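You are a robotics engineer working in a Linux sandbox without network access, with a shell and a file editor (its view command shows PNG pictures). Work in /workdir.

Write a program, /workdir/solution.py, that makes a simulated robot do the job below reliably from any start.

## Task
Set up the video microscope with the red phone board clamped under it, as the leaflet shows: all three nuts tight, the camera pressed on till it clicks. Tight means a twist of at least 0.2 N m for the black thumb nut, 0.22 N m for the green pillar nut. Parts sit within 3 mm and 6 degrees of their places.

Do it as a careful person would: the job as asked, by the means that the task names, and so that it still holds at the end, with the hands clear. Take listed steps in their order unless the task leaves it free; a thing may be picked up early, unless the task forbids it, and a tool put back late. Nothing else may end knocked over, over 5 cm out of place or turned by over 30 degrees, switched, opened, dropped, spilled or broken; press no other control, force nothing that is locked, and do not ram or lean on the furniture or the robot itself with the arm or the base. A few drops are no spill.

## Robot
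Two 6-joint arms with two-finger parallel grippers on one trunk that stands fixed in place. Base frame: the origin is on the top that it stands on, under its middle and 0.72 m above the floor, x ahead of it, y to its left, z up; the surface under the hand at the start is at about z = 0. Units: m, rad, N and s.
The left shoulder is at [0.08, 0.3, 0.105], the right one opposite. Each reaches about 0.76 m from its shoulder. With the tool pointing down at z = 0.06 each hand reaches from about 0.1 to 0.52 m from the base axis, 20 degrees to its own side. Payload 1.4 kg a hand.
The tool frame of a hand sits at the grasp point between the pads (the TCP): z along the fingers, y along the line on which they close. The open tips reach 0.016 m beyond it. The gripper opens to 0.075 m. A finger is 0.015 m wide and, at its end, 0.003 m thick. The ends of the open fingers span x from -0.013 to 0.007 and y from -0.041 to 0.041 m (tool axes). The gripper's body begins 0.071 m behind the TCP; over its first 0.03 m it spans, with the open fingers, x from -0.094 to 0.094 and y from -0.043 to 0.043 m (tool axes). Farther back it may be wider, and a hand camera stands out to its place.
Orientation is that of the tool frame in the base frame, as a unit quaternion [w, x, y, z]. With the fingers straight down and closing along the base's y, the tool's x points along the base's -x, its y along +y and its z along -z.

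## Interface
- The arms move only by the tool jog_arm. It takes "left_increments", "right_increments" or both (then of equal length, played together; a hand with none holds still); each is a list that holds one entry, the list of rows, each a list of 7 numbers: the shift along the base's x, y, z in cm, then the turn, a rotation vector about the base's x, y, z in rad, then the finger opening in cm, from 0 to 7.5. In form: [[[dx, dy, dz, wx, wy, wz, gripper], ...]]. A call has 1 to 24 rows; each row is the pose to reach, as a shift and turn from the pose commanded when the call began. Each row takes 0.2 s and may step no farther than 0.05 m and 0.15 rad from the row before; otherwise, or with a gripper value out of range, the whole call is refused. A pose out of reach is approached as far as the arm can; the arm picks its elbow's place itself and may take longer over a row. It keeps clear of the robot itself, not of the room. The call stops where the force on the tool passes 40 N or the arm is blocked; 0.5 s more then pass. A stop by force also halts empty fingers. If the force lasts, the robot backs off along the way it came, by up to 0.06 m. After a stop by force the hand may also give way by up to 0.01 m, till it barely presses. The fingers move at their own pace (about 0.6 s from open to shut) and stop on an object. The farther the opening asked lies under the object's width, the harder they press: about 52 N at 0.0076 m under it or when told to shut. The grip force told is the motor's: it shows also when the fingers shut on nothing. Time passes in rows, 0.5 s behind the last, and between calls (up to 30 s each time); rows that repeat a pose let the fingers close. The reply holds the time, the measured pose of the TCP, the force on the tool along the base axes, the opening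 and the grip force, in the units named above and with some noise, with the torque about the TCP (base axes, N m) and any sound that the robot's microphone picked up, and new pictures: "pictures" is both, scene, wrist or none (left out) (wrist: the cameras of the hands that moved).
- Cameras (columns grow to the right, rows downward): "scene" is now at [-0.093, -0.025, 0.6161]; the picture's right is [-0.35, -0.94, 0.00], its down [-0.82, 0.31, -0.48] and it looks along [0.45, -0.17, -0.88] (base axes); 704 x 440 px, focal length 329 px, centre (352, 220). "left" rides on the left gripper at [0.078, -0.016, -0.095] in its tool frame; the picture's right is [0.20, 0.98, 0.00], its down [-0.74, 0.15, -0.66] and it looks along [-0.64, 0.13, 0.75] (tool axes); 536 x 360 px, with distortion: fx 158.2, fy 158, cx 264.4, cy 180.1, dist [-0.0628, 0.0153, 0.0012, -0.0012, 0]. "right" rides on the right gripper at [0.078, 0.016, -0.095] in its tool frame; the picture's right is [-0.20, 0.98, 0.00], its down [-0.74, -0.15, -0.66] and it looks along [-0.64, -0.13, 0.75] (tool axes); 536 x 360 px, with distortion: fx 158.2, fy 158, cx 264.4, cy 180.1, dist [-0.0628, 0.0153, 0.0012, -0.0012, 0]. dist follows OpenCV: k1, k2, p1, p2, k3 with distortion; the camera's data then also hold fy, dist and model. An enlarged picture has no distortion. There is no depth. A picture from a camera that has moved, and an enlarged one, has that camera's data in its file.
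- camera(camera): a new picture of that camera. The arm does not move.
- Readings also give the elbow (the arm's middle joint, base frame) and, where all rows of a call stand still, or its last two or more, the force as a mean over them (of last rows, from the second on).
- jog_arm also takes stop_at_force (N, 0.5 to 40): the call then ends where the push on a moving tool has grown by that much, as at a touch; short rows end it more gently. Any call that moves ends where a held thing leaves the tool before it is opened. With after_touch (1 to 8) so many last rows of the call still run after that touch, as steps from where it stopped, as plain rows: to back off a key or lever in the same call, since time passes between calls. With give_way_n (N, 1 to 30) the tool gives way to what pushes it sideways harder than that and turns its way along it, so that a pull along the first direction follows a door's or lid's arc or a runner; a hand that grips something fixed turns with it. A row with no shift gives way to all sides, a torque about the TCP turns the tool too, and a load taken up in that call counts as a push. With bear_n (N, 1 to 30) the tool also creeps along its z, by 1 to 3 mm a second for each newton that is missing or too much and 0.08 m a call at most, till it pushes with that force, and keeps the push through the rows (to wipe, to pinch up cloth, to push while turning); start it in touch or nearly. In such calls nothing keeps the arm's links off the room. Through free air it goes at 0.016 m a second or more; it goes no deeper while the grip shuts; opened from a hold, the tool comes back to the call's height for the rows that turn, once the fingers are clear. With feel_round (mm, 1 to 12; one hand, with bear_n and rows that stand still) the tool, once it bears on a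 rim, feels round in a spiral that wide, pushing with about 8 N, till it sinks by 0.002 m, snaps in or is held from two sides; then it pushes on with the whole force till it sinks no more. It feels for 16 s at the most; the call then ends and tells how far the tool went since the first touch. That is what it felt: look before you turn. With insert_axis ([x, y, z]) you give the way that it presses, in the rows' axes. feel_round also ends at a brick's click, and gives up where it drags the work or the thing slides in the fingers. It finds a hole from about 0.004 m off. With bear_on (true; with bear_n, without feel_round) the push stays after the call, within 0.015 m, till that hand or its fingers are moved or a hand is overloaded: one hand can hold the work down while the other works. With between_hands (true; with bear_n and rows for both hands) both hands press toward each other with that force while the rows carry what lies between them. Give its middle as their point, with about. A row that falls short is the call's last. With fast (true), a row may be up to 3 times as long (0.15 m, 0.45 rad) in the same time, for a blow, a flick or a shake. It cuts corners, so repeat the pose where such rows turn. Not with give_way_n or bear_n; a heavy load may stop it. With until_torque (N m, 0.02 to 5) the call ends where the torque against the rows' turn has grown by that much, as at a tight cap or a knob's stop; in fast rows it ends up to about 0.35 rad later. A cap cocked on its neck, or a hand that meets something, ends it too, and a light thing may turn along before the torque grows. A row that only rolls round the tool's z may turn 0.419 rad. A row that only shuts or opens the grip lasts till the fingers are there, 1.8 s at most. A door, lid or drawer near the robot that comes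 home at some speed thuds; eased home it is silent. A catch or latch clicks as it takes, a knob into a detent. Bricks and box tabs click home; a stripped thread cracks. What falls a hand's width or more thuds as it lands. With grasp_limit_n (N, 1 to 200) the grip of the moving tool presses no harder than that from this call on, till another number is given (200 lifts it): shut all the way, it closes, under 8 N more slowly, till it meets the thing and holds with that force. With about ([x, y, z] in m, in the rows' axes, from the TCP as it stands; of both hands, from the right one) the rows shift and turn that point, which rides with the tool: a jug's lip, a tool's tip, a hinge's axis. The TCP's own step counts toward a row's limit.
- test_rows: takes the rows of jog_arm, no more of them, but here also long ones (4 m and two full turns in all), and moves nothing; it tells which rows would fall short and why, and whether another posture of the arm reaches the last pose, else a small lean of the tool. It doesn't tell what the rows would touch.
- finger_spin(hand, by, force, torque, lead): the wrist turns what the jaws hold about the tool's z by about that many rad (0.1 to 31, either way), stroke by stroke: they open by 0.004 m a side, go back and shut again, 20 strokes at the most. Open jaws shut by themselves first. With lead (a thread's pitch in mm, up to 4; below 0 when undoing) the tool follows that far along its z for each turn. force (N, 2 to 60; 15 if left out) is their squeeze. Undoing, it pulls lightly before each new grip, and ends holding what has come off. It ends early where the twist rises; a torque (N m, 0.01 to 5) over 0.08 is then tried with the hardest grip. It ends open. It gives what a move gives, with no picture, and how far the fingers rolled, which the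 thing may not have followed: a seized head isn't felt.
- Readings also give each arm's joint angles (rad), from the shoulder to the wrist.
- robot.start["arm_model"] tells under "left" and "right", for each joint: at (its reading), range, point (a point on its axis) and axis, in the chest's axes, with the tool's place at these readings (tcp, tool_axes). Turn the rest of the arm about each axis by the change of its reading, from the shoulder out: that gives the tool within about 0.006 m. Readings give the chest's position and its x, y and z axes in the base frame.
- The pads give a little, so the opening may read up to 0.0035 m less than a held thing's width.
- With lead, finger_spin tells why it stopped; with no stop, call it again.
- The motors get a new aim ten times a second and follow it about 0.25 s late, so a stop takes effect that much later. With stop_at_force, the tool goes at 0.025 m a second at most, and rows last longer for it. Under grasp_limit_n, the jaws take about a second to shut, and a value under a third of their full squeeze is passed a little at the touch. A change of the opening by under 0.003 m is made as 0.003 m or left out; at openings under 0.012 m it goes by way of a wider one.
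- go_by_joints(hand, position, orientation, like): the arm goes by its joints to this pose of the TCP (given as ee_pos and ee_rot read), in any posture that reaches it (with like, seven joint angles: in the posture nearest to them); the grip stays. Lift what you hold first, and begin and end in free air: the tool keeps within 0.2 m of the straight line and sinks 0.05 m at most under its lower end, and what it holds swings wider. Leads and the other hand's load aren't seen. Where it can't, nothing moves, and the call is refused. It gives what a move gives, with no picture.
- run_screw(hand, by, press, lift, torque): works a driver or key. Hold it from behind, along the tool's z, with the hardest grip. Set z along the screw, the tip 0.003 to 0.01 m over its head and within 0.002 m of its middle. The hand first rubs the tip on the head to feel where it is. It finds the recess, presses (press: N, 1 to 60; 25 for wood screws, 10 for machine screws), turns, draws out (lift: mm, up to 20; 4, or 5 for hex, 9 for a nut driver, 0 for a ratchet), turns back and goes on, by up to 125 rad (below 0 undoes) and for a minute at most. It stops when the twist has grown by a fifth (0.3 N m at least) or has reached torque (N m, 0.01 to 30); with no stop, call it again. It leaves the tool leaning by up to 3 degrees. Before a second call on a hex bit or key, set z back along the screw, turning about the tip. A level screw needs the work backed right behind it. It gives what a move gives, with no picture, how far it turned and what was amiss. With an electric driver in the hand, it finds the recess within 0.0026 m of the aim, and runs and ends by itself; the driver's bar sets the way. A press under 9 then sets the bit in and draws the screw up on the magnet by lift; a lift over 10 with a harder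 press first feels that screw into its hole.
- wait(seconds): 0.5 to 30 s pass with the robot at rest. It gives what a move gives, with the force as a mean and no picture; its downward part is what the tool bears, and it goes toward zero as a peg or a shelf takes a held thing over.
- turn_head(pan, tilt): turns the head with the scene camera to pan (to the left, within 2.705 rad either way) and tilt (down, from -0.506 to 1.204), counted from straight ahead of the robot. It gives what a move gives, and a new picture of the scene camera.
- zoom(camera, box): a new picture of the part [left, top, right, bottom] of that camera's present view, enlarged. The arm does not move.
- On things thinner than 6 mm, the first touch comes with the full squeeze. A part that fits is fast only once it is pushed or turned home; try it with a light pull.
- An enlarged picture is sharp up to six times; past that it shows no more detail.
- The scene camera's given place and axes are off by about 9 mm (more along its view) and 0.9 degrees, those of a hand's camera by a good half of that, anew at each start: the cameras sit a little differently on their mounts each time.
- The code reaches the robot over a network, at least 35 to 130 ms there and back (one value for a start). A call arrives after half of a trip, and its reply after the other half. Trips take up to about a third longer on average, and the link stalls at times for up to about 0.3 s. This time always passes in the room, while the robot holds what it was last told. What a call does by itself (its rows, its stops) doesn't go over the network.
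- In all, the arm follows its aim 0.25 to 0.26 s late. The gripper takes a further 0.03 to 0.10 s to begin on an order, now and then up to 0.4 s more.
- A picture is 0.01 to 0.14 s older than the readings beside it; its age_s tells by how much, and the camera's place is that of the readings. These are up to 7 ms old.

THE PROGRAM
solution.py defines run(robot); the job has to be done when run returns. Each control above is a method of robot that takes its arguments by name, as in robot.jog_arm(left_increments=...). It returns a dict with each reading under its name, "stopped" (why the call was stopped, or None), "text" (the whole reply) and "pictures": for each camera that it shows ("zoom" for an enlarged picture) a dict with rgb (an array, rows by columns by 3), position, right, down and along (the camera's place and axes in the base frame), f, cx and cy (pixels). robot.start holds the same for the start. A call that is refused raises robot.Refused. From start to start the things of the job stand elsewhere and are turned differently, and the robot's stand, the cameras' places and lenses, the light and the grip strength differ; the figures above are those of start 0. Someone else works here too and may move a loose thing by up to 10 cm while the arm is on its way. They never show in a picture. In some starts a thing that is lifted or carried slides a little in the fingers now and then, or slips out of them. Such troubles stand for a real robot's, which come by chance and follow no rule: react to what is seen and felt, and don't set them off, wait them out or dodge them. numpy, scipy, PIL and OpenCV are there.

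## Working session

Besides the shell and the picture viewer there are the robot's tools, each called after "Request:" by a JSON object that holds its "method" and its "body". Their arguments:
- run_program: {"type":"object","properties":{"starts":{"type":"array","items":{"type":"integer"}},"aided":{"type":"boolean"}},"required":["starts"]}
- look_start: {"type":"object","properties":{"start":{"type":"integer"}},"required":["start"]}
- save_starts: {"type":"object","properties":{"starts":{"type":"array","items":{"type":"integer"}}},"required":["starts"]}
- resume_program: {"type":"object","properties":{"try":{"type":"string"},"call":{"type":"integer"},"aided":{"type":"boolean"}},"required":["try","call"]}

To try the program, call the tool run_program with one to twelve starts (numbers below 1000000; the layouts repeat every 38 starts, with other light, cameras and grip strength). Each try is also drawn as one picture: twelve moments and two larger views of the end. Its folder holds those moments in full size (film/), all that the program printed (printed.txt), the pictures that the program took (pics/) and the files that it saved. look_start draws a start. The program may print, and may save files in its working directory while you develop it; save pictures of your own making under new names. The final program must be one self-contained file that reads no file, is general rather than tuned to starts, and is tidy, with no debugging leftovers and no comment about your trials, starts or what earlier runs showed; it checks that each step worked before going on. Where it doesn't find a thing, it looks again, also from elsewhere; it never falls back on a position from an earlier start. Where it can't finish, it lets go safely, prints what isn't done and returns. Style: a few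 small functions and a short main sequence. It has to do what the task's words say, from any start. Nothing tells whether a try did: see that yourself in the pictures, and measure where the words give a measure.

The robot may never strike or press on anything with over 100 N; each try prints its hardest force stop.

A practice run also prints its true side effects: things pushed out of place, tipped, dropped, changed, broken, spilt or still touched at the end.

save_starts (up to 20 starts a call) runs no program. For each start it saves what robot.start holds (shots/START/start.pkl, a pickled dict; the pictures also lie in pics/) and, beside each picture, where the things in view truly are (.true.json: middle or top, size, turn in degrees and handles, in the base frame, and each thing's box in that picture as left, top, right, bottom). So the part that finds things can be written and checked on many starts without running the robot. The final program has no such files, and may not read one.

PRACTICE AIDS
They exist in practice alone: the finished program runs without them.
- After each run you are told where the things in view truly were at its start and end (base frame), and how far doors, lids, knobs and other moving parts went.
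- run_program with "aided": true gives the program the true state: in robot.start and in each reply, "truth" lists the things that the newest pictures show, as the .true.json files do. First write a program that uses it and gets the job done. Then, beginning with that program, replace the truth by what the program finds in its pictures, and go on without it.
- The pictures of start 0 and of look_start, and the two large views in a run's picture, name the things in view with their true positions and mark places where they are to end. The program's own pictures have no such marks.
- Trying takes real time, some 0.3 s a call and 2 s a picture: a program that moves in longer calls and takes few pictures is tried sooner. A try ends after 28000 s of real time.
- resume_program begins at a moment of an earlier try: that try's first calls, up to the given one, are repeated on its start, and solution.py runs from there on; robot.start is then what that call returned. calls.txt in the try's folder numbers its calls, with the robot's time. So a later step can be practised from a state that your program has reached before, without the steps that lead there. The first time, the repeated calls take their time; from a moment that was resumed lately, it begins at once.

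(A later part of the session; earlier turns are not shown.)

```bash
cd /workdir; for s in 7 10 11 23 25 26; do echo "#### $s"; grep -E "UPSET|STATE|TROUBLE" runs/051_start$s/dbg.txt | cut -c1-170; cat runs/051_start$s/printed.txt | grep -v "^\[" | head -12 | cut -c1-200; done
```

```text
#### 7
[55 94s] UPSET teal cradle [-0.  0. -1.] left pinch 0 tilt 45 drop 0 sweep 0 cost 9.1 lean 101 [500. 200.]
[80 149s] STATE found teal cradle True [448. 292.  14.] up [ 0.28  0.08 -0.96] [([447.0, 293.0, 11.0], [-0.001, 0.024], {'yaw': 123.0, 'tilt': 161})]
[93 185s] TROUBLE something is in the way at the teal cradle
[97 187s] STATE found teal cradle True [448. 293.  14.] up [ 0.26 -0.1  -0.96] [([447.0, 293.0, 11.0], [-0.001, 0.024], {'yaw': 123.0, 'tilt': 161})]
[132 264s] STATE found teal cradle True [497. 237.   4.] up [ 0. -0. -1.] [([498.0, 235.0, 4.0], [0.0, 0.007], {'yaw': 126.0, 'tilt': 0})]
[163 332s] STATE found teal cradle True [237. 129.   4.] up [-0.  0. -1.] []
[189 394s] STATE found teal cradle True [480. 158.   4.] up [-0.  0. -1.] [([481.0, 156.0, 4.0], [0.0, 0.007], {'yaw': 90.0, 'tilt': 0})]
[196 423s] TROUBLE the teal cradle is not where it was
[203 437s] STATE END teal cradle True [481. 157.   4.] up [-0. -0.  1.] [([481.0, 156.0, 4.0], [0.0, 0.007], {'yaw': 90.0, 'tilt': 0})]
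[204 437s] TROUBLE no upset
[208 454s] TROUBLE the ring lamp is not where it was
[217 466s] STATE found ring lamp True [ 427. -276.   11.] up [-0. -0.  1.] [([426.0, -277.0, 11.0], [0.0, 0.022], {'yaw': -13.0, 'tilt': 0})]
[223 494s] STATE END ring lamp True [ 427. -276.   11.] up [-0. -0.  1.] [([426.0, -277.0, 11.0], [0.0, 0.022], {'yaw': -13.0, 'tilt': 0})]
[224 494s] UPSET left gold clamp [-1.  0.  0.] left pinch 1 tilt -30 drop 0 sweep 0 cost 1.9 lean 79 [169.5 100. ]
[253 548s] STATE found left gold clamp True [172. 113.  10.] up [-1. -0.  0.] [([171.0, 112.0, 10.0], [0.0, 0.02], {'yaw': 180.0, 'tilt': 90}), ([199.0, -27.0, 4.0], [0.0
[279 605s] STATE found left gold clamp True [ 140. -101.    5.] up [-0.13 -0.03  0.99] [([141.0, -99.0, 4.0], [0.0, 0.008], {'yaw': 148.0, 'tilt': 180}), ([199.0, -27.0, 
[290 631s] STATE END left gold clamp True [ 140. -100.    5.] up [-0.03 -0.    1.  ] [([141.0, -99.0, 4.0], [0.0, 0.008], {'yaw': 148.0, 'tilt': 180}), ([199.0, -27.0, 4.
[291 631s] UPSET right thumb nut [ 0.  0. -1.] right pinch 0 tilt 53 drop 0 sweep 0 cost 5.3 lean 90 [270. 120.]
[315 675s] STATE found right thumb nut True [257. 124.  13.] up [0. 1. 0.] [([252.0, 121.0, 12.0], [-0.005, 0.029], {'yaw': -90.0, 'tilt': 90}), ([384.0, 190.0, 8.0], [0.
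[316 675s] UPSET right thumb nut [ 0.  0. -1.] left pinch w26 tilt -70 drop 0 sweep 0 cost 2.0 lean 153 [510. -90.]
[345 735s] STATE found right thumb nut True [490. -67.   7.] up [ 0.  0. -1.] [([492.0, -75.0, 8.0], [0.0, 0.015], {'yaw': -112.0, 'tilt': 180}), ([384.0, 190.0, 8.0], [0
[370 804s] STATE found right thumb nut True [292. 122.  13.] up [0.27 0.96 0.1 ] [([284.0, 117.0, 12.0], [-0.005, 0.029], {'yaw': 90.0, 'tilt': 90}), ([384.0, 190.0, 8.0]
[378 847s] TROUBLE the right thumb nut is not where it was
[430 998s] STATE END right thumb nut True [210. 121.   7.] up [0. 0. 1.] [([210.0, 118.0, 8.0], [0.0, 0.015], {'yaw': 157.0, 'tilt': 0}), ([384.0, 190.0, 8.0], [0.0, 0.01
[431 998s] UPSET blue camera [ 0.  0. -1.] right pinch 0 tilt 58 drop 0 sweep 0 cost 7.1 lean 96 [380. 130.]
[457 1059s] STATE found blue camera True [373. 142.  22.] up [-0. -1. -0.] [([370.0, 141.0, 22.0], [-0.004, 0.048], {'yaw': 93.0, 'tilt': 90})]
[459 1069s] UPSET blue camera [ 0.  0. -1.] right pinch w44 tilt -90 drop 0 sweep 0 cost 4.5 lean 145 [130. 130.]
[486 1120s] STATE found blue camera True [127.  82.  20.] up [-0.  0. -1.] [([124.0, 78.0, 20.0], [0.0, 0.04], {'yaw': -141.0, 'tilt': 180})]
[515 1204s] STATE found blue camera True [109.  31.  22.] up [-0. -1. -0.] [([111.0, 30.0, 22.0], [-0.009, 0.053], {'yaw': -45.0, 'tilt': 90})]
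[528 1243s] TROUBLE a pose was out of reach
[553 1291s] STATE found blue camera True [130. -10.  20.] up [-0.  0.  1.] [([130.0, -10.0, 20.0], [0.0, 0.04], {'yaw': -159.0, 'tilt': 0})]
[561 1315s] STATE END blue camera True [131.  -9.  20.] up [-0. -0.  1.] [([130.0, -10.0, 20.0], [0.0, 0.04], {'yaw': -159.0, 'tilt': 0})]
[562 1315s] UPSET zoom lens [0. 1. 0.] right pinch 0 tilt -40 drop 0 sweep 0 cost 1.4 lean 90 [ 490. -440.]
[591 1372s] STATE found zoom lens True [ 463. -440.   22.] up [ 0. -1. -0.] [([462.0, -438.0, 22.0], [-0.003, 0.047], {'yaw': -90.0, 'tilt': 90})]
[623 1451s] STATE END zoom lens True [461. -71.  43.] up [ 0. -0.  1.] [([459.0, -72.0, 43.0], [0.0, 0.086], {'yaw': 172.0, 'tilt': 0})]
[624 1451s] UPSET focus arm [0. 1. 0.] right pinch 1 tilt 45 drop 0 sweep 0 cost 1.9 lean 79 [ 473.52 -490.74]
get('LIMIT',3000): raise RuntimeError('time limit')
                                        ^^^^^^^^^^^^^^^^^^^^^^^^^^^^^^^^
RuntimeError: time limit
#### 10
[57 98s] UPSET green nut [0. 1. 0.] right pinch 0 tilt -40 drop 0 sweep 0 cost 1.0 lean 90 [230. 220.]
[81 145s] STATE found green nut True [238. 206.  17.] up [-0.1  -0.99  0.13] [([233.0, 205.0, 16.0], [-0.006, 0.038], {'yaw': 179.0, 'tilt': 90})]
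[114 220s] STATE END green nut True [222. 151.   8.] up [ 0. -0.  1.] [([222.0, 154.0, 8.0], [0.0, 0.015], {'yaw': -26.0, 'tilt': 0})]
[115 220s] UPSET long spacer [0. 1. 0.] left pinch 1 tilt -40 drop 0 sweep 0 cost 1.5 lean 90 [480. 140.]
[144 274s] STATE found long spacer True [458. 176.  15.] up [-0.  1. -0.] [([457.0, 182.0, 15.0], [0.0, 0.03], {'yaw': 32.0, 'tilt': 90})]
[173 346s] STATE END long spacer True [181.  68.  28.] up [ 0. -0.  1.] [([181.0, 73.0, 28.0], [0.0, 0.055], {'yaw': 61.0, 'tilt': 0})]
[174 346s] TROUBLE no upset
[180 369s] STATE END focus arm True [ 238. -363.   20.] up [ 0. -0.  1.] [([243.0, -358.0, 20.0], [0.0, 0.04], {'yaw': 8.0, 'tilt': 0})]
[182 371s] UPSET focus arm [0. 1. 0.] right pinch 0 tilt 20 drop 0 sweep 0 cost 3.1 lean 79 [ 410.74 -303.52]
[211 447s] STATE found focus arm True [ 300. -332.   26.] up [-0.  1. -0.] [([304.0, -326.0, 25.0], [-0.001, 0.052], {'yaw': 89.0, 'tilt': 90})]
[248 566s] STATE found focus arm True [525. 142.  20.] up [0. 0. 1.] [([522.0, 149.0, 20.0], [0.0, 0.04], {'yaw': -51.0, 'tilt': 0})]
[260 616s] STATE END focus arm True [524. 142.  20.] up [ 0. -0.  1.] [([522.0, 149.0, 20.0], [0.0, 0.04], {'yaw': -51.0, 'tilt': 0})]
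[261 616s] UPSET teal cradle [-0.  0. -1.] right pinch 0 tilt 20 drop 0 sweep 0 cost 6.1 lean 79 [ 380. -280.]
[285 672s] STATE found teal cradle True [ 385. -276.    4.] up [0. 0. 1.] [([390.0, -268.0, 4.0], [0.0, 0.007], {'yaw': 59.0, 'tilt': 0})]
[286 672s] UPSET teal cradle [-0.  0. -1.] right pinch 0 tilt 30 drop 0 sweep 0 cost 5.5 lean 85 [ 380. -280.]
[310 724s] STATE found teal cradle True [ 394. -287.    4.] up [0. 0. 1.] [([400.0, -282.0, 4.0], [0.0, 0.007], {'yaw': -138.0, 'tilt': 0})]
[311 724s] UPSET teal cradle [-0.  0. -1.] right pinch 0 tilt 30 drop 0 sweep 0 cost 5.5 lean 85 [ 380. -280.]
[335 776s] STATE found teal cradle True [ 395. -287.    4.] up [0. 0. 1.] [([400.0, -282.0, 4.0], [0.0, 0.007], {'yaw': 44.0, 'tilt': 0})]
[344 800s] STATE END teal cradle True [ 396. -288.    4.] up [-0. -0.  1.] [([400.0, -282.0, 4.0], [0.0, 0.007], {'yaw': 44.0, 'tilt': 0})]
[345 800s] UPSET zoom lens [0. 1. 0.] right pinch 0 tilt -50 drop 0 sweep 0 cost 1.7 lean 90 [ 280. -370.]
[368 841s] STATE found zoom lens True [ 263. -350.   22.] up [-0.  1.  0.] [([267.0, -345.0, 22.0], [-0.008, 0.052], {'yaw': 46.0, 'tilt': 90})]
[397 920s] STATE END zoom lens True [ 149. -159.   43.] up [-0.  0.  1.] [([152.0, -156.0, 43.0], [0.0, 0.086], {'yaw': 76.0, 'tilt': 0})]
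[398 920s] UPSET teal cradle [-0.  0. -1.] right pinch 0 tilt 30 drop 0 sweep 0 cost 5.9 lean 85 [ 350. -280.]
[425 971s] STATE found teal cradle True [ 365. -288.    4.] up [0. 0. 1.] [([371.0, -283.0, 4.0], [0.0, 0.007], {'yaw': -138.0, 'tilt': 0})]
[426 971s] UPSET teal cradle [-0.  0. -1.] right pinch 0 tilt 30 drop 0 sweep 0 cost 5.9 lean 85 [ 350. -280.]
[451 1026s] STATE found teal cradle True [ 369. -284.    4.] up [0. 0. 1.] [([374.0, -279.0, 4.0], [0.0, 0.007], {'yaw': 42.0, 'tilt': 0})]
[452 1026s] UPSET teal cradle [-0.  0. -1.] right pinch 0 tilt 30 drop 0 sweep 0 cost 5.9 lean 85 [ 350. -280.]
[476 1078s] STATE found teal cradle True [ 365. -286.    4.] up [0. 0. 1.] [([370.0, -281.0, 4.0], [0.0, 0.007], {'yaw': -136.0, 'tilt': 0})]
[485 1101s] STATE END teal cradle True [ 366. -286.    4.] up [-0. -0.  1.] [([370.0, -281.0, 4.0], [0.0, 0.007], {'yaw': -136.0, 'tilt': 0})]
[486 1101s] UPSET right thumb nut [0. 1. 0.] left pinch 0 tilt -40 drop 0 sweep 0 cost 1.2 lean 90 [390. 160.]
[513 1148s] STATE found right thumb nut True [390. 178.  13.] up [-0.05 -0.99 -0.14] [([388.0, 178.0, 12.0], [-0.005, 0.029], {'yaw': 3.0, 'tilt': 90}), ([66.0, 108.0, 8.
[519 1190s] TROUBLE the right thumb nut is not where it was
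[546 1258s] STATE END right thumb nut True [389. 159.   7.] up [-0.  0.  1.] [([389.0, 164.0, 8.0], [0.0, 0.015], {'yaw': -132.0, 'tilt': 0}), ([66.0, 108.0, 8.0], [0.0, 
[547 1258s] UPSET blue camera [0. 1. 0.] right pinch 0 tilt 40 drop 0 sweep 0 cost 6.1 lean 39 [ 240. -260.]
[575 1309s] STATE found blue camera True [ 245. -266.   20.] up [-0. -0.  1.] [([246.0, -263.0, 20.0], [0.0, 0.04], {'yaw': -167.0, 'tilt': 0})]
[577 1317s] UPSET blue camera [0. 1. 0.] right pinch 0 tilt -40 drop 0 sweep 0 cost 3.1 lean 90 [510. -40.]
[606 1366s] STATE found blue camera True [509. -82.  24.] up [-0.53  0.85 -0.  ] [([514.0, -76.0, 22.0], [-0.002, 0.047], {'yaw': 1.0, 'tilt': 90})]
[636 1438s] STATE END blue camera True [ 449. -161.   20.] up [-0.  0.  1.] [([451.0, -156.0, 20.0], [0.0, 0.04], {'yaw': 176.0, 'tilt': 0})]
[637 1438s] TROUBLE no upset
[643 1457s] STATE END ring lamp True [ 385. -428.   11.] up [0. 0. 1.] [([389.0, -423.0, 11.0], [0.0, 0.022], {'yaw': -170.0, 'tilt': 0})]
[644 1457s] TROUBLE no upset
[653 1483s] STATE END focus arm True [522. 144.  20.] up [ 0. -0.  1.] [([522.0, 149.0, 20.0], [0.0, 0.04], {'yaw': -51.0, 'tilt': 0})]
[654 1483s] UPSET left thumb nut [ 0.  0. -1.] right pinch 0 tilt 53 drop 0 sweep 0 cost 5.3 lean 90 [ 220. -310.]
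[678 1531s] STATE found left thumb nut True [ 213. -324.   13.] up [-0.  1.  0.] [([389.0, 164.0, 8.0], [0.0, 0.015], {'yaw': -132.0, 'tilt': 0}), ([218.0, -322.0, 12.0],
[679 1531s] UPSET left thumb nut [ 0.  0. -1.] right pinch w26 tilt 60 drop 0 sweep 0 cost 1.8 lean 153 [ 180. -240.]
[707 1585s] STATE found left thumb nut True [ 197. -256.    8.] up [-0. -0. -1.] [([389.0, 164.0, 8.0], [0.0, 0.015], {'yaw': -132.0, 'tilt': 0}), ([199.0, -252.0, 8.0], 
[741 1674s] STATE found left thumb nut True [171.   0.  13.] up [ 0.  1. -0.] [([389.0, 164.0, 8.0], [0.0, 0.015], {'yaw': -132.0, 'tilt': 0}), ([173.0, 3.0, 12.0], [-0.0
get('LIMIT',3000): raise RuntimeError('time limit')
                                        ^^^^^^^^^^^^^^^^^^^^^^^^^^^^^^^^
RuntimeError: time limit
#### 11
[111 193s] UPSET monitor bracket [-0.  0. -1.] right pinch 2 tilt 50 drop 0 sweep 0 cost 6.9 lean 107 [ 392.   -405.43]
[134 240s] STATE found monitor bracket True [ 329. -301.   25.] up [-0.97  0.25  0.07] []
[135 240s] TROUBLE no upset
[142 289s] TROUBLE the monitor bracket is not where it was
[169 341s] STATE found monitor bracket True [ 360. -361.   12.] up [0. 0. 1.] [([372.0, -352.0, 12.0], [0.0, 0.024], {'yaw': -59.0, 'tilt': 0})]
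[180 379s] STATE END monitor bracket True [ 361. -359.   12.] up [-0.  0.  1.] [([372.0, -352.0, 12.0], [0.0, 0.024], {'yaw': -59.0, 'tilt': 0})]
[181 379s] UPSET right thumb nut [ 0.  0. -1.] left pinch 0 tilt 50 drop 0 sweep 0 cost 6.6 lean 84 [ 350. -180.]
[210 444s] STATE found right thumb nut True [ 334. -181.   13.] up [-0.  1.  0.] [([338.0, -174.0, 12.0], [-0.005, 0.029], {'yaw': -95.0, 'tilt': 90}), ([431.0, 177.0, 8.
[212 452s] UPSET right thumb nut [ 0.  0. -1.] right pinch w26 tilt -90 drop 0 sweep 0 cost 2.6 lean 138 [160.  90.]
[238 502s] STATE found right thumb nut True [129.  94.   7.] up [ 0. -0.  1.] [([137.0, 89.0, 8.0], [0.0, 0.015], {'yaw': -35.0, 'tilt': 180}), ([431.0, 177.0, 8.0], [0.0
[239 502s] UPSET right thumb nut [ 0.  0. -1.] right pinch 0 tilt 50 drop 0 sweep 0 cost 5.5 lean 84 [ 230. -420.]
[245 530s] TROUBLE in upset the right thumb nut is not where it was
[268 585s] STATE found right thumb nut True [ 281. -127.   12.] up [0.17 0.98 0.09] [([286.0, -128.0, 12.0], [-0.005, 0.029], {'yaw': -179.0, 'tilt': 90}), ([431.0, 177.0
[274 622s] TROUBLE the right thumb nut is not where it was
[301 716s] STATE found right thumb nut True [459. 353.   9.] up [-0.08 -0.1   0.99] [([459.0, 355.0, 8.0], [0.0, 0.015], {'yaw': 23.0, 'tilt': 0}), ([431.0, 177.0, 8.0], 
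[310 743s] STATE END right thumb nut True [459. 352.   9.] up [ 0.05 -0.06  1.  ] [([459.0, 355.0, 8.0], [0.0, 0.015], {'yaw': 23.0, 'tilt': 0}), ([431.0, 177.0, 8.0], [0
[311 743s] TROUBLE no upset
[317 772s] STATE END focus arm True [ 140. -142.   20.] up [-0. -0.  1.] [([144.0, -142.0, 20.0], [0.0, 0.04], {'yaw': -43.0, 'tilt': 0})]
[319 775s] TROUBLE no upset
[323 796s] STATE END focus arm True [ 140. -141.   20.] up [-0. -0.  1.] [([144.0, -142.0, 20.0], [0.0, 0.04], {'yaw': -43.0, 'tilt': 0})]
[324 796s] UPSET teal cradle [-0.  0. -1.] left pinch 2 tilt -30 drop 0 sweep 0 cost 12.3 lean 90 [ 280. -190.]
[510 1268s] TROUBLE job the teal cradle is not to be found
[510 1268s] UPSET left thumb nut [ 0.  0. -1.] left pinch 0 tilt 53 drop 0 sweep 0 cost 5.4 lean 90 [160. 170.]
[536 1318s] STATE found left thumb nut True [171. 180.  13.] up [ 0. -1.  0.] [([176.0, 181.0, 12.0], [-0.005, 0.029], {'yaw': 136.0, 'tilt': 90})]
[537 1318s] UPSET left thumb nut [ 0.  0. -1.] left pinch w26 tilt -60 drop 0 sweep 0 cost 2.2 lean 153 [160. 100.]
[567 1378s] STATE found left thumb nut True [143.  99.   7.] up [-0. -0.  1.] [([459.0, 355.0, 8.0], [0.0, 0.015], {'yaw': 23.0, 'tilt': 0}), ([145.0, 102.0, 8.0], [0.0, 
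[568 1378s] UPSET left thumb nut [ 0.  0. -1.] left pinch 0 tilt 53 drop 0 sweep 0 cost 5.3 lean 90 [160. 170.]
[573 1396s] TROUBLE in upset the left thumb nut is not where it was
[600 1457s] STATE found left thumb nut True [ 284. -128.   13.] up [ 0.16 -0.98  0.13] [([459.0, 355.0, 8.0], [0.0, 0.015], {'yaw': 23.0, 'tilt': 0}), ([288.0, -129.0, 12
[628 1531s] STATE END left thumb nut True [ 280. -149.    7.] up [0. 0. 1.] []
[629 1531s] UPSET blue camera [ 0.  0. -1.] left pinch 0 tilt 58 drop 0 sweep 0 cost 5.5 lean 96 [220. 190.]
[653 1590s] STATE found blue camera True [223. 174.  22.] up [-0. -1. -0.] []
[654 1590s] UPSET blue camera [ 0.  0. -1.] left pinch w44 tilt 50s14 drop 0 sweep 0 cost 3.5 lean 169 [240. 260.]
[678 1633s] STATE found blue camera True [214. 231.  22.] up [ 0.02  0.18 -0.98] []
[690 1672s] TROUBLE something is in the way at the blue camera
[699 1686s] STATE found blue camera True [214. 234.  20.] up [-0.  0. -1.] []
[706 1732s] TROUBLE the blue camera is not where it was
[715 1747s] STATE found blue camera True [264. 190.  21.] up [ 0.14 -0.05 -0.99] []
get('LIMIT',3000): raise RuntimeError('time limit')
                                        ^^^^^^^^^^^^^^^^^^^^^^^^^^^^^^^^
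RuntimeError: time limit
#### 23
[103 181s] UPSET right thumb nut [ 0.  0. -1.] left pinch 0 tilt 53 drop 0 sweep 0 cost 5.0 lean 90 [170. 240.]
[109 205s] TROUBLE in upset the right thumb nut is not where it was
< truncated lines 137-147 >
...was
[203 424s] STATE found left gold clamp True [423. 177.   4.] up [0. 0. 1.] [([397.0, 169.0, 4.0], [0.0, 0.008], {'yaw': 108.0, 'tilt': 0}), ([128.0, -27.0, 4.0], [0.0, 0.
[204 424s] UPSET left gold clamp [-1.  0.  0.] left pinch 1 tilt 45 drop 0 sweep 0 cost 1.9 lean 79 [129.75 100.43]
[206 436s] TROUBLE in upset the left gold clamp is not where it was
[212 454s] STATE END left gold clamp True [404. 173.   4.] up [ 0. -0.  1.] [([397.0, 169.0, 4.0], [0.0, 0.008], {'yaw': 108.0, 'tilt': 0}), ([128.0, -27.0, 4.0], [0.0, 0
[213 454s] TROUBLE no upset
[219 480s] STATE END focus arm True [ 105. -171.   20.] up [ 0. -0.  1.] [([106.0, -173.0, 20.0], [0.0, 0.04], {'yaw': -89.0, 'tilt': 0})]
[221 482s] UPSET blue camera [0. 1. 0.] right pinch 0 tilt -30 drop 0 sweep 0 cost 2.5 lean 84 [ 510. -150.]
[286 619s] STATE found blue camera True [ 484. -181.   22.] up [ 0. -1.  0.] [([481.0, -181.0, 22.0], [0.0, 0.044], {'yaw': 135.0, 'tilt': 90})]
[320 720s] STATE END blue camera True [190. 108.  20.] up [-0. -0.  1.] [([190.0, 106.0, 20.0], [0.0, 0.04], {'yaw': -87.0, 'tilt': 0})]
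[322 722s] UPSET focus arm [ 0. -1. -0.] right pinch 0 tilt 40 drop 0 sweep 0 cost 6.5 lean 73 [490.   297.04]
[351 793s] STATE found focus arm True [484. 258.  20.] up [-0. -0.  1.] [([481.0, 255.0, 20.0], [0.0, 0.04], {'yaw': 14.0, 'tilt': 0})]
[352 793s] UPSET focus arm [ 0. -1. -0.] left pinch 4 tilt 0 drop 0 sweep 0 cost 4.4 lean 69 [513.52 270.74]
[383 881s] STATE found focus arm True [470. 249.  28.] up [-0.09 -0.9   0.43] [([467.0, 246.0, 29.0], [-0.01, 0.067], {'yaw': -26.0, 'tilt': 63})]
[417 979s] STATE found focus arm True [521. 251.  20.] up [0. 0. 1.] [([517.0, 248.0, 20.0], [0.0, 0.04], {'yaw': -144.0, 'tilt': 0})]
[427 1017s] STATE END focus arm True [519. 250.  20.] up [0. 0. 1.] [([517.0, 248.0, 20.0], [0.0, 0.04], {'yaw': -144.0, 'tilt': 0})]
[428 1017s] UPSET monitor bracket [-0.  0. -1.] right pinch 1 tilt 53 drop 0 sweep 0 cost 9.7 lean 112 [ 448.   -265.43]
[452 1062s] STATE found monitor bracket True [ 408. -337.   12.] up [ 0. -0. -1.] [([406.0, -338.0, 12.0], [0.0, 0.024], {'yaw': -120.0, 'tilt': 180})]
[481 1138s] TROUBLE the monitor bracket is not where it was
[488 1154s] TROUBLE the monitor bracket is not where it was
[495 1166s] TROUBLE the monitor bracket is not where it was
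[507 1191s] TROUBLE the fingers did not shut on the monitor bracket
[513 1203s] TROUBLE the monitor bracket is not where it was
[522 1221s] TROUBLE the fingers did not shut on the monitor bracket
[528 1233s] TROUBLE the monitor bracket is not where it was
[531 1241s] STATE END monitor bracket True [ 302. -442.   12.] up [ 0. -0. -1.] [([301.0, -441.0, 12.0], [0.0, 0.024], {'yaw': 22.0, 'tilt': 180})]
[532 1241s] UPSET long spacer [0. 1. 0.] right pinch 0 tilt -20 drop 0 sweep 0 cost 1.8 lean 73 [ 470. -190.]
[563 1302s] STATE found long spacer True [ 455. -218.   15.] up [-0.  1. -0.] [([452.0, -219.0, 15.0], [0.0, 0.03], {'yaw': -120.0, 'tilt': 90})]
[593 1375s] STATE END long spacer True [258.  20.  28.] up [-0.  0.  1.] [([259.0, 18.0, 28.0], [0.0, 0.055], {'yaw': -30.0, 'tilt': 0})]
[594 1375s] UPSET monitor bracket [-1.  0.  0.] right pinch w30 tilt -30 drop 0 sweep 0 cost 4.2 lean 106 [ 356. -290.]
[616 1412s] STATE found monitor bracket True [ 417. -313.   35.] up [ 0.13 -0.28  0.95] [([356.0, -316.0, 41.0], [-0.004, 0.086], {'yaw': 10.0, 'tilt': 98})]
[617 1412s] UPSET monitor bracket [-1.  0.  0.] right pinch 2 tilt 70 drop 0 sweep 0 cost 7.1 lean 84 [ 484. -290.]
[624 1440s] TROUBLE in upset the monitor bracket is not where it was
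[628 1442s] STATE found monitor bracket True [ 434. -282.   19.] up [-1.   -0.09  0.01] [([379.0, -288.0, 13.0], [-0.004, 0.031], {'yaw': 9.0, 'tilt': 90})]
[638 1475s] TROUBLE the monitor bracket is not where it was
[647 1498s] STATE found monitor bracket True [ 381. -287.   15.] up [1. 0. 0.] [([379.0, -288.0, 13.0], [-0.004, 0.031], {'yaw': 9.0, 'tilt': 90})]
[655 1531s] TROUBLE the monitor bracket is not where it was
[677 1570s] STATE found monitor bracket True [ 438. -445.   15.] up [ 1.  0. -0.] [([433.0, -439.0, 13.0], [-0.004, 0.031], {'yaw': -24.0, 'tilt': 90})]
[688 1605s] TROUBLE the monitor bracket slipped out of the fingers
[693 1608s] STATE found monitor bracket True [ 430. -439.   37.] up [ 0.95 -0.29 -0.07] [([426.0, -443.0, 13.0], [-0.004, 0.031], {'yaw': -22.0, 'tilt': 90})]
[699 1634s] TROUBLE the monitor bracket is not where it was
[703 1636s] STATE found monitor bracket True [ 438. -441.   15.] up [1. 0. 0.] [([426.0, -443.0, 13.0], [-0.004, 0.031], {'yaw': -22.0, 'tilt': 90})]
[753 1748s] STATE found monitor bracket True [ 352. -481.   15.] up [ 1.  0. -0.] [([348.0, -482.0, 13.0], [-0.004, 0.031], {'yaw': 54.0, 'tilt': 90})]
[772 1800s] TROUBLE something is in the way at the monitor bracket
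solution.py:640: RuntimeWarning: Mean of empty slice.
  return like[:, inside].mean(1) - 0.7 * like[:, ~inside].mean(1)
numpy/_core/_methods.py:136: RuntimeWarning: invalid value encountered in divide
  ret = um.true_divide(
get('LIMIT',3000): raise RuntimeError('time limit')
                                        ^^^^^^^^^^^^^^^^^^^^^^^^^^^^^^^^
RuntimeError: time limit
#### 25
[56 100s] TROUBLE no upset
[62 127s] STATE END monitor bracket True [ 254. -414.   12.] up [-0.  0.  1.] [([252.0, -413.0, 12.0], [0.0, 0.024], {'yaw': -4.0, 'tilt': 0})]
[63 127s] TROUBLE no upset
[67 146s] STATE END focus arm True [ 327. -322.   20.] up [-0. -0.  1.] [([326.0, -322.0, 20.0], [0.0, 0.04], {'yaw': -91.0, 'tilt': 0})]
[68 146s] UPSET focus arm [0. 1. 0.] right pinch 1 tilt 45 drop 0 sweep 0 cost 8.5 lean 79 [200.74  53.52]
[93 201s] STATE found focus arm True [184.   4.  26.] up [-0.  1. -0.] [([183.0, 1.0, 25.0], [-0.001, 0.052], {'yaw': -137.0, 'tilt': 90})]
[121 275s] STATE found focus arm True [499. 360.  26.] up [0. 1. 0.] [([501.0, 356.0, 25.0], [-0.001, 0.052], {'yaw': -58.0, 'tilt': 90})]
[291 1044s] TROUBLE job the focus arm is not to be found
[291 1044s] UPSET green nut [ 0.  0. -1.] right pinch 0 tilt -20 drop 0 sweep 0 cost 6.3 lean 74 [130.  70.]
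[321 1114s] STATE found green nut True [130.  54.  17.] up [-0.  1.  0.] [([131.0, 55.0, 16.0], [-0.006, 0.038], {'yaw': 9.0, 'tilt': 90})]
[322 1114s] UPSET green nut [ 0.  0. -1.] right pinch w34 tilt -80 drop 0 sweep 0 cost 2.0 lean 149 [130.  70.]
[345 1157s] STATE found green nut True [131.  34.   7.] up [-0. -0. -1.] [([130.0, 38.0, 8.0], [0.0, 0.015], {'yaw': -5.0, 'tilt': 180})]
[371 1219s] STATE found green nut True [207.  68.  17.] up [-0. -1.  0.] [([209.0, 71.0, 16.0], [-0.006, 0.038], {'yaw': -39.0, 'tilt': 90})]
[401 1288s] STATE END green nut True [252. 202.   8.] up [-0.  0.  1.] [([252.0, 203.0, 8.0], [0.0, 0.015], {'yaw': -83.0, 'tilt': 0})]
[402 1288s] UPSET right thumb nut [ 0.  0. -1.] left pinch 0 tilt -30 drop 0 sweep 0 cost 6.0 lean 79 [160. -70.]
[426 1334s] STATE found right thumb nut True [152. -55.  14.] up [ 0.04 -1.   -0.09] [([403.0, 292.0, 8.0], [0.0, 0.015], {'yaw': -51.0, 'tilt': 0}), ([154.0, -57.0, 12.0
[427 1334s] UPSET right thumb nut [ 0.  0. -1.] left pinch w26 tilt 34 drop 0 sweep 0 cost 1.5 lean 163 [480. 360.]
[432 1348s] TROUBLE in upset the right thumb nut is not where it was
[432 1348s] UPSET right thumb nut [ 0.  0. -1.] right pinch w26 tilt 50 drop 0 sweep 0 cost 3.3 lean 153 [ 220. -320.]
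[451 1390s] TROUBLE in upset something is in the way at the right thumb nut
[460 1403s] STATE found right thumb nut True [154. -59.  13.] up [-0. -1.  0.] [([403.0, 292.0, 8.0], [0.0, 0.015], {'yaw': -51.0, 'tilt': 0}), ([154.0, -57.0, 12.0], [-0
[489 1476s] STATE END right thumb nut True [160.  -1.   7.] up [-0.  0.  1.] [([403.0, 292.0, 8.0], [0.0, 0.015], {'yaw': -51.0, 'tilt': 0}), ([162.0, 2.0, 8.0], [0.0, 0.
[490 1476s] TROUBLE no upset
[496 1500s] STATE END monitor bracket True [ 253. -416.   12.] up [-0.  0.  1.] [([252.0, -413.0, 12.0], [0.0, 0.024], {'yaw': -4.0, 'tilt': 0})]
[497 1500s] UPSET blue camera [0. 1. 0.] right pinch 0 tilt -10 drop 0 sweep 0 cost 3.3 lean 69 [150. -90.]
[526 1553s] STATE found blue camera True [ 160. -131.   22.] up [ 0. -1. -0.] [([159.0, -128.0, 22.0], [-0.005, 0.049], {'yaw': -164.0, 'tilt': 90})]
[533 1582s] TROUBLE the blue camera is not where it was
[542 1612s] TROUBLE the blue camera is not where it was
[550 1639s] TROUBLE the blue camera is not where it was
[559 1653s] STATE found blue camera True [ 160. -131.   21.] up [ 0.19 -0.98 -0.02] [([159.0, -128.0, 22.0], [-0.005, 0.049], {'yaw': -164.0, 'tilt': 90})]
[588 1729s] STATE END blue camera True [ 351. -330.   20.] up [-0.  0.  1.] [([352.0, -326.0, 20.0], [0.0, 0.04], {'yaw': -137.0, 'tilt': 0})]
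[589 1729s] UPSET right thumb nut [0. 1. 0.] left pinch 0 tilt -30 drop 0 sweep 0 cost 1.6 lean 79 [ 160. -140.]
[615 1768s] STATE found right thumb nut True [ 167. -121.   14.] up [-0.02 -0.99 -0.11] [([403.0, 292.0, 8.0], [0.0, 0.015], {'yaw': -51.0, 'tilt': 0}), ([167.0, -124.0, 
get('LIMIT',3000): raise RuntimeError('time limit')
                                        ^^^^^^^^^^^^^^^^^^^^^^^^^^^^^^^^
RuntimeError: time limit
#### 26
[104 161s] UPSET right thumb nut [ 0.  0. -1.] left pinch 0 tilt 53 drop 0 sweep 0 cost 5.4 lean 90 [350. 210.]
[131 215s] STATE found right thumb nut True [349. 227.  13.] up [-0.  1. -0.] [([346.0, 227.0, 12.0], [-0.005, 0.029], {'yaw': 180.0, 'tilt': 90}), ([151.0, 215.0, 8.0], 
[132 215s] UPSET right thumb nut [ 0.  0. -1.] right pinch w26 tilt 34 drop 0 sweep 0 cost 1.5 lean 163 [ 160. -200.]
[161 288s] STATE found right thumb nut True [ 176. -219.    9.] up [-0.05  0.2  -0.98] []
[188 368s] STATE found right thumb nut True [ 152. -193.   13.] up [-0.27 -0.96  0.11] [([161.0, -193.0, 12.0], [-0.005, 0.029], {'yaw': 51.0, 'tilt': 90}), ([151.0, 215.
[194 401s] TROUBLE the right thumb nut is not where it was
[244 541s] STATE END right thumb nut True [279. 210.   7.] up [0. 0. 1.] [([277.0, 212.0, 8.0], [0.0, 0.015], {'yaw': -158.0, 'tilt': 0}), ([151.0, 215.0, 8.0], [0.0, 0.0
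[246 543s] UPSET monitor bracket [ 1.  0. -0.] right pinch 1 tilt 40 drop 0 sweep 0 cost 6.9 lean 79 [ 368.   -384.57]
[268 587s] STATE found monitor bracket True [ 336. -481.   20.] up [ 0.98 -0.06 -0.18] [([279.0, -454.0, 41.0], [-0.004, 0.087], {'yaw': -32.0, 'tilt': 79})]
[277 629s] TROUBLE the monitor bracket is not where it was
[286 656s] STATE found monitor bracket True [ 303. -473.   12.] up [0. 0. 1.] [([300.0, -470.0, 12.0], [0.0, 0.024], {'yaw': -58.0, 'tilt': 0})]
[296 694s] STATE END monitor bracket True [ 302. -472.   12.] up [-0.  0.  1.] [([300.0, -470.0, 12.0], [0.0, 0.024], {'yaw': -58.0, 'tilt': 0})]
[297 694s] UPSET monitor bracket [-0.  0. -1.] right pinch 2 tilt 50s14 drop 0 sweep 0 cost 8.8 lean 107 [ 424. -450.]
[322 733s] STATE found monitor bracket True [ 267. -454.   12.] up [-0.  0. -1.] []
[347 800s] STATE found monitor bracket True [ 215. -476.   12.] up [0. 0. 1.] [([215.0, -470.0, 12.0], [0.0, 0.024], {'yaw': -2.0, 'tilt': 0})]
[358 838s] STATE END monitor bracket True [ 218. -474.   12.] up [0. 0. 1.] [([215.0, -470.0, 12.0], [0.0, 0.024], {'yaw': -2.0, 'tilt': 0})]
[359 838s] UPSET left thumb nut [ 0.  0. -1.] left pinch 0 tilt -40 drop 0 sweep 0 cost 5.9 lean 90 [430. 230.]
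[385 889s] STATE found left thumb nut True [416. 238.  13.] up [ 0. -1. -0.] [([277.0, 212.0, 8.0], [0.0, 0.015], {'yaw': -158.0, 'tilt': 0}), ([414.0, 241.0, 12.0], [-0.
[386 889s] UPSET left thumb nut [ 0.  0. -1.] right pinch w26 tilt 45 drop 0 sweep 0 cost 2.4 lean 153 [ 160. -200.]
[394 918s] TROUBLE in upset the left thumb nut is not where it was
[394 918s] UPSET left thumb nut [ 0.  0. -1.] left pinch w26 tilt 34 drop 0 sweep 0 cost 1.8 lean 163 [480. 280.]
[401 939s] TROUBLE in upset the left thumb nut is not where it was
[433 1024s] STATE END left thumb nut True [184. 114.   9.] up [-0.02 -0.06  1.  ] [([277.0, 212.0, 8.0], [0.0, 0.015], {'yaw': -158.0, 'tilt': 0}), ([180.0, 118.0, 8.0], 
[434 1024s] UPSET green nut [ 0.  0. -1.] right pinch 0 tilt 53 drop 0 sweep 0 cost 5.3 lean 90 [ 480. -450.]
[462 1086s] STATE found green nut True [ 466. -463.   17.] up [ 0. -1.  0.] [([464.0, -459.0, 16.0], [-0.006, 0.038], {'yaw': -57.0, 'tilt': 90})]
[463 1086s] UPSET green nut [ 0.  0. -1.] right pinch w34 tilt -90 drop 0 sweep 0 cost 2.2 lean 141 [ 480. -450.]
[486 1128s] STATE found green nut True [ 451. -447.    7.] up [ 0.  0. -1.] [([457.0, -446.0, 8.0], [0.0, 0.015], {'yaw': -113.0, 'tilt': 180})]
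[511 1176s] STATE found green nut True [ 367. -362.   17.] up [ 0. -1.  0.] [([368.0, -365.0, 16.0], [-0.006, 0.038], {'yaw': -168.0, 'tilt': 90})]
[517 1197s] TROUBLE the green nut is not where it was
[546 1251s] STATE found green nut True [ 371. -392.    8.] up [-0.  0.  1.] [([370.0, -388.0, 8.0], [0.0, 0.015], {'yaw': -158.0, 'tilt': 0})]
[554 1273s] STATE END green nut True [ 371. -390.    8.] up [ 0. -0.  1.] [([370.0, -388.0, 8.0], [0.0, 0.015], {'yaw': -158.0, 'tilt': 0})]
[555 1273s] UPSET blue camera [0. 1. 0.] right pinch 0 tilt -30 drop 0 sweep 0 cost 2.5 lean 84 [170. -50.]
[583 1334s] STATE found blue camera True [173. -90.  21.] up [-0.19  0.98 -0.01] [([171.0, -87.0, 22.0], [-0.008, 0.052], {'yaw': 0.0, 'tilt': 90})]
[618 1418s] STATE END blue camera True [ 152. -121.   20.] up [ 0. -0.  1.] [([150.0, -116.0, 20.0], [0.0, 0.04], {'yaw': -65.0, 'tilt': 0})]
[619 1418s] UPSET long spacer [0. 1. 0.] right pinch 0 tilt -30 drop 0 sweep 0 cost 1.4 lean 84 [490. 280.]
[648 1473s] STATE found long spacer True [452. 258.  15.] up [0. 1. 0.] [([449.0, 261.0, 15.0], [0.0, 0.03], {'yaw': 128.0, 'tilt': 90})]
[679 1539s] STATE END long spacer True [368. 229.  27.] up [-0.  0.  1.] [([366.0, 232.0, 28.0], [0.0, 0.055], {'yaw': -30.0, 'tilt': 0})]
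[680 1539s] TROUBLE no upset
[684 1555s] STATE END focus arm True [ 287. -323.   20.] up [-0. -0.  1.] [([285.0, -320.0, 20.0], [0.0, 0.04], {'yaw': -57.0, 'tilt': 0})]
[686 1557s] UPSET orange spacer [0. 1. 0.] right pinch 0 tilt -20 drop 0 sweep 0 cost 1.9 lean 73 [450.   0.]
[712 1606s] STATE found orange spacer True [448. -25.  15.] up [ 0.  1. -0.] [([446.0, -22.0, 15.0], [0.0, 0.03], {'yaw': -2.0, 'tilt': 90})]
[744 1692s] STATE END orange spacer True [452. -68.  10.] up [ 0. -0.  1.] [([450.0, -67.0, 10.0], [0.0, 0.02], {'yaw': 180.0, 'tilt': 0})]
[745 1692s] TROUBLE no upset
[754 1717s] STATE END monitor bracket True [ 220. -474.   12.] up [0. 0. 1.] [([215.0, -470.0, 12.0], [0.0, 0.024], {'yaw': -2.0, 'tilt': 0})]
[756 1719s] UPSET zoom lens [0. 1. 0.] right pinch 0 tilt -10 drop 0 sweep 0 cost 2.4 lean 68 [510. 310.]
[786 1784s] STATE found zoom lens True [465. 266.  22.] up [-0.  1.  0.] [([462.0, 270.0, 22.0], [-0.009, 0.053], {'yaw': 136.0, 'tilt': 90})]
get('LIMIT',3000): raise RuntimeError('time limit')
                                        ^^^^^^^^^^^^^^^^^^^^^^^^^^^^^^^^
RuntimeError: time limit
```

```bash
cd /workdir; cat dev/src/15*; cat dev/t_lie.py | head -30; sed -n 1,40p dev/ck.py
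```

```text
# ---------------------------------------------------------------- the kit

WHITE, BLACK, STEEL, GREY = (228, 230, 230), (62, 62, 68), (185, 188, 194), (118, 125, 145)
TEAL, RED, GOLD, ORANGE = (60, 160, 175), (160, 65, 65), (215, 185, 90), (210, 110, 55)
GREEN, BLUE, YELLOW, BRIGHT = (40, 140, 72), (30, 72, 158), (235, 215, 95), (250, 255, 255)
PILLAR_X, PILLAR_TOP, STUD_Y, STUD_TOP = 83.0, 199.0, 66.0, 46.5


def corner_guides(inner, outer, start, z0, z1, colour):
    """The four L-shaped guides round a seat."""
    legs = (inner[0], outer[0], start[1], outer[1]), (start[0], outer[0], inner[1], outer[1])
    return [Solid(rect(sx * x0, sx * x1, sy * y0, sy * y1), z0, z1, colour, fillet=0.3)
            for sx in (1, -1) for sy in (1, -1) for x0, x1, y0, y1 in legs]


def pin(radius, x, y, z0, z1):
    return Solid(disc(radius, x, y), z0, z1, STEEL, edges=False)


def sleeve(height, colour):
    return Solid(square(30, 2), 0, height, colour, holes=[(square(20.5), 0)], fillet=0.1)


def nut(radius, hub, bore, colour):
    return Shape([Solid(disc(radius), 5, 15, colour, holes=[(disc(bore), 0)], fillet=0.6), Solid(disc(hub), 0, 5, colour, fillet=0.4)])


def stand_shape():
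    """Its origin is on the table under the middle of the board's seat, and x points at the pillar."""
    solids = [Solid(rect(-55, 105, -100, 100, 10), 0, 16, WHITE, fillet=1.5),
              *corner_guides((29.2, 52.7), (31.5, 55.5), (16.5, 40.5), 16, 20.6, BLACK),
              Solid(square(20, 0, PILLAR_X), 16, 172, (235, 238, 242), metal=True),
              Solid(square(20, 0, PILLAR_X), 172, 177, (200, 203, 210), top=square(14, 0, PILLAR_X), edges=False),
              pin(4, PILLAR_X, 0, 177, PILLAR_TOP)]
    for side in (1, -1):
        solids += [Solid(rect(-10, 10, 57.1 * side, 90 * side), 16, 22.6, BLACK, fillet=0.3),
                   pin(3, 0, STUD_Y * side, 22.6, STUD_TOP), pin(2.5, 0, 83 * side, 22.6, 30)]
    return Shape(solids)


STAND = stand_shape()
CRADLE = Shape([Solid(rect(-28, 28, -52, 52, 3), 0, 5, TEAL, fillet=0.3),
                *corner_guides((20.25, 46.2), (23.4, 49.4), (13.3, 39.2), 5, 7, TEAL)])
BOARD = Shape([Solid(rect(-19.9, 19.9, -46, 46, 1.5), 0, 1.7, RED, fillet=0.2), Solid(rect(-14.3, 15.1, 11.7, 35.5), 1.7, 2.6, STEEL),
               Solid(rect(2.5, 15.2, -12.3, 6.6), 1.7, 2.6, STEEL), Solid(rect(-12.8, 1.4, -30.4, -15.9), 1.7, 2.2, BLACK)])
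CLAMP = Shape([Solid(rect(-10, 10, -25, 24), 0, 8, GOLD, holes=[(disc(3.6), 0), (disc(3, 0, 17), 0)], fillet=0.3)])
THUMB_NUT, PILLAR_NUT = nut(13.1, 6, 3.3, BLACK), nut(17.1, 7.7, 4.3, GREEN)
LONG_SPACER, SHORT_SPACER = Shape([sleeve(55, BLACK)]), Shape([sleeve(20, ORANGE)])
WASHER = Shape([Solid(disc(16), 0, 5, (195, 198, 208), holes=[(disc(4.6), 0)], fillet=0.3, metal=True)])
LAMP = Shape([sleeve(22, WHITE), Solid(rect(-56, -15, -8, 8), 0, 12, WHITE, fillet=0.8),
              Solid(disc(29, -PILLAR_X), 0, 16, WHITE, holes=[(disc(18.9, -PILLAR_X), 0)], fillet=0.5),
              Solid(disc(26.9, -PILLAR_X), 16, 16.2, YELLOW, holes=[(disc(20.9, -PILLAR_X), 16)])])
FOCUS_ARM = Shape([sleeve(40, GREY), Solid(rect(-42, -15, -13, 13), 0, 40, GREY, fillet=1.5),
                   Solid(rect(-60, -42, -9, 9), 0, 18, GREY, fillet=0.5),
                   Solid(disc(26, -PILLAR_X), 0, 18, GREY, holes=[(disc(18.4, -PILLAR_X), 0)], fillet=0.1),
                   Solid(disc(12), -25, 25, BLACK, at=pose((-29, 0, 22), rx(PI / 2)))])
BRACKET = Shape([sleeve(24, BLACK), Solid(rect(-8, 8, -26, -15), 0, 24, BLACK, fillet=0.5),
                 Solid(rect(-10.4, 10.4, -143, -26), 0, 24, BLACK, holes=[(rect(-7.6, 7.6, -140, -28.6), 5)], fillet=0.3)])
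LENS = Shape([Solid(disc(18), 0, 35, BLACK), Solid(disc(22), 35, 66.8, BLACK), Solid(disc(22), 66.8, 69.4, BRIGHT),
              Solid(disc(22), 69.4, 75.5, BLACK, fillet=0.3), Solid(disc(12.4), 75.5, 84, BLACK),
              Solid(disc(12.4), 84, 86, STEEL, top=disc(9.7)), Solid(disc(9), 86, 86.1, (45, 55, 125))])
CAMERA = Shape([Solid(disc(22), 0, 26.1, BLUE), Solid(disc(22), 26.1, 27.6, BRIGHT), Solid(disc(22), 27.6, 36, BLUE),
                Solid(disc(22), 36, 40, BLUE, top=disc(19)), Solid(disc(12), 40, 40.1, (80, 80, 88))])
MONITOR = Shape([Solid(rect(-7, 7, -55, 55), 0, 78, WHITE, fillet=2, metal=True),
                 Solid(rect(23.9, 73.7, -48.8, 48.8), 7, 7.2, (55, 65, 62), at=pose(R=ry(-PI / 2)))])
BLOCK = Shape([Solid(rect(-13, 13, -42, 42, 3), 0, 8, BLACK, fillet=0.5)])
HOLDER = Shape([Solid(rect(-18, 18, -40, 40, 2), 0, 4, BLACK, fillet=0.4),
                *[Solid(rect(7.7 * side, 11 * side, -35, 35), 4, 17, BLACK, fillet=0.4) for side in (1, -1)]])


# ---------------------------------------------------------------- the robot's own shape

FINGER = np.array([[-62, -95, 3.5, 30], [-45, -59.5, 3, 21.9], [-10.9, -27.8, 0.4, 7.8], [16, -5.3, 0, 3.2]])
FINGER_EDGE, TIP = 7.0, 16.0        # FINGER's rows: z, least x, inner and outer face; its other edge is straight


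@lru_cache(maxsize=64)
def fingers(opening, grown=0.0):
    """The two fingers in the tool frame."""
    solids = []
    for side in (1, -1):
        levels = [rect(x - grown, FINGER_EDGE + grown, side * (opening / 2 + inner), side * (opening / 2 + outer + grown))
                  for _, x, inner, outer in FINGER]
        solids += [Solid(levels[k], FINGER[k, 0], FINGER[k + 1, 0] + grown * (k == 2), (50, 50, 54), top=levels[k + 1],
                         fillet=0.8, edges=k > 0 and not grown) for k in range(3)]
    return Shape(solids)


def bar(radius, z0, z1, x=0.0, y=0.0, at=None):
    return Solid(square(2 * radius, radius / 2) + (x, y), z0, z1, BLACK, at=at, edges=False)


PALM = Shape([Solid(rect(-99, 9, -48, 48), -112, -60, BLACK, edges=False), bar(33, -170, -112, -44), bar(44, -255, -165, -44),
              Solid(rect(9, 100, -28, 28), -122, -97, BLACK, edges=False)])
UPPER_LINK, FORE_LINK = Shape([bar(36, -32, 190), bar(50, 190, 305)]), Shape([bar(36, -25, 285, -55)])
WRIST_MOTOR = Shape([Solid(rect(-96, -30, -33, 33), -48, 33, BLACK, edges=False)])
FOOT = Shape([bar(40, 0, 135), Solid(rect(-37, 37, -101, 101), 0, 8, BLACK, edges=False)])
FOOT_ZONE, COLUMN_ZONE = Zone((0, -68, 42), (0, 68, 42), 42), Zone((0, 0, 60), (0, 0, 100), 58)    # the robot keeps out of these
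MAST = Shape([bar(54, 0, 15), bar(38, 15, 70), bar(24, 50, 560, at=pose(R=ry(-0.31)))]), pose((14, 0, 0))


@lru_cache(maxsize=64)
def hand_balls(opening, camera_y):
    """Balls (x, y, z, radius) that fill the gripper and its camera, in the tool frame."""
    balls = []
    for z in (14.4, 9, 2, -6, -15, -25, -37, -50):
        x, inner, outer = (np.interp(z, FINGER[:, 0], FINGER[:, k]) for k in (1, 2, 3))
        r = (outer - inner) / 2
        balls += [(u, side * (opening / 2 + inner + r), z, r) for side in (1, -1)
                  for u in np.linspace(x + r, FINGER_EDGE - r, 3 if z > 0 else 5)]
    balls += [(x, y, -77, 15) for x in np.linspace(-82, -8, 5) for y in (-30, -10, 10, 30)]
    balls += [(x, side * (opening / 2 + 16), -64, 12) for x in (-83, -44, -5) for side in (1, -1)]
    balls += [(-44, 0, -112, 32), (-44, 0, -145, 32), (-82, 0, -102, 14), (-44, 0, -180, 44)]
    return np.array(balls + [(79, camera_y, -97, 13), (92, camera_y, -117, 13), (58, camera_y / 2, -110, 14), (26, 0, -110, 14)])


# t_lie.py SEED COUNT [part indices]: dry runs with a fallen part (env ROUTES=1: with routes)
import sys; Z=sys.argv[1:]; sys.argv=['x']
exec(open('/workdir/dev/t_fast.py').read())
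rng=np.random.default_rng(int(Z[0])); dry(); attend=lambda b,p:None
if not os.environ.get('ROUTES'): teleport()
def search(b,p):
    lie=p.lie(p.T); m=p.middle; turn=max(p.turns(),key=lambda t:lie[2,:3]@(p.T@t)[2,:3]); T=p.T@turn; up=T[:3,:3]@lie[2,:3]
    T=pose(R=rot(math.acos(min(up[2],1))*unit(np.cross(up,UP))))@T; T=levelled(T,lie); T=pose((m-apply(T,p.shape.middle))*(1,1,0))@T
    p.put(None,T,spread(.3,.003)); p.found=True; OUT.append('->'+str(np.round(T[2,:3]).astype(int))); return True
NS=[int(f[:-2]) for f in os.listdir('dev/cache')]
for trial in range(int(Z[1])):
    n=rng.choice(NS); k=rng.choice([int(a) for a in Z[2:]] or [0,2,4,6,7,8,9,10,12,13,14]); b,parts=make(trial,0,n); p=parts[k]
    for q in parts[:k]: q.put(q.seat.host,q.seat.T,spread(.3,.003)); q.seated=q.found=True
    p.lose(); lie=p.lies()[rng.integers(1,len(p.lies()))]; org=p.middle
    for _ in range(200):
        xy=org+(b.stand.T[:3,3]-org)*rng.uniform(0,.8)+rng.normal(0,30,3)
        T=pose(xy*(1,1,0),rz(rng.uniform(0,2*PI)))@pose(-apply(lie,p.shape.middle)*(1,1,0))@lie
        if min(s.distance(apply(inv(U)@T,p.shape.points)).min() for s,U in b.scene(p)+b.robot_bodies())>2 and b.clutter.distance(apply(T,p.shape.sketch)).min()>2: break
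    p.put(None,T,spread(.3,.003)); p.found=True; OUT=[]; t0=time.time(); D.rows=0
    try: install(b,p)
    except (Trouble,Hopeless) as t:
        near=sorted((round(o.shape.distance(apply(inv(o.T)@p.T,p.shape.points)).min()),key_of(o) or o.name) for o in b.things if o.found and o is not p)[:2]
        OUT.append('!!'+str(t)+f' near {near} clutter {b.clutter.distance(p.corners).min():.0f} picks {len(picks(b,holds(b,p)))} alone {len(picks(b,holds(b,p),without=b.things))} stand {b.stand.T[:2,3].round()}')
    builtins.print(n,T[:2,3].round(),np.round(lie[2,:3]).astype(int),f'{time.time()-t0:.0f}s',', '.join(OUT),flush=True)
exec(open('/workdir/dev/lib.py').read())
os.chdir('/tmp'); exec(open('/workdir/dev/exp/dbg.py').read()); os.chdir('/workdir')
class Rob: pass
def load_ck(f): return restore(Rob(),base64.b64encode(open(f,'rb').read()))
def load_obs(run):
    out=[]
    with open(run+'/obs.pkl','rb') as f:
        while True:
            try: o=pickle.load(f)
            except EOFError: break
            C=o['C']; o['view']=View(dict(rgb=cv2.imdecode(o['jpg'],1),f=o['f'],cx=o['centre'][0]+.5,cy=o['centre'][1]+.5,position=C[:3,3]/1000,right=C[:3,0],down=C[:3,1],along=C[:3,2]))
            o['others']=[(SHAPES[n] if isinstance(n,str) else fingers(round(n[1]),n[2]),U) for n,U in o['others'] if isinstance(n,str) or 0<=n[1]<80]; out.append(o)
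    return out
def big(view,items,others=(),up=2,gamma=1):
    im=cv2.resize(np.clip(255*(np.clip(view.rgb,0,255)/255)**gamma,0,255).astype('u1')[:,:,::-1],None,fx=up,fy=up,interpolation=cv2.INTER_CUBIC)
    for shape,T in items:
        e=Edges(view,shape,T,others)
        if not len(e.local): continue
        px,off,w=e.peaks(T,5); good=(w*np.exp(-0.5*(off/1.3)**2)).max(1)>0.3
        for u,g in zip((px+.5)*up-.5,good): cv2.circle(im,(int(round(u[0])),int(round(u[1]))),1,(0,255,0) if g else (0,0,255),-1)
    return im
```

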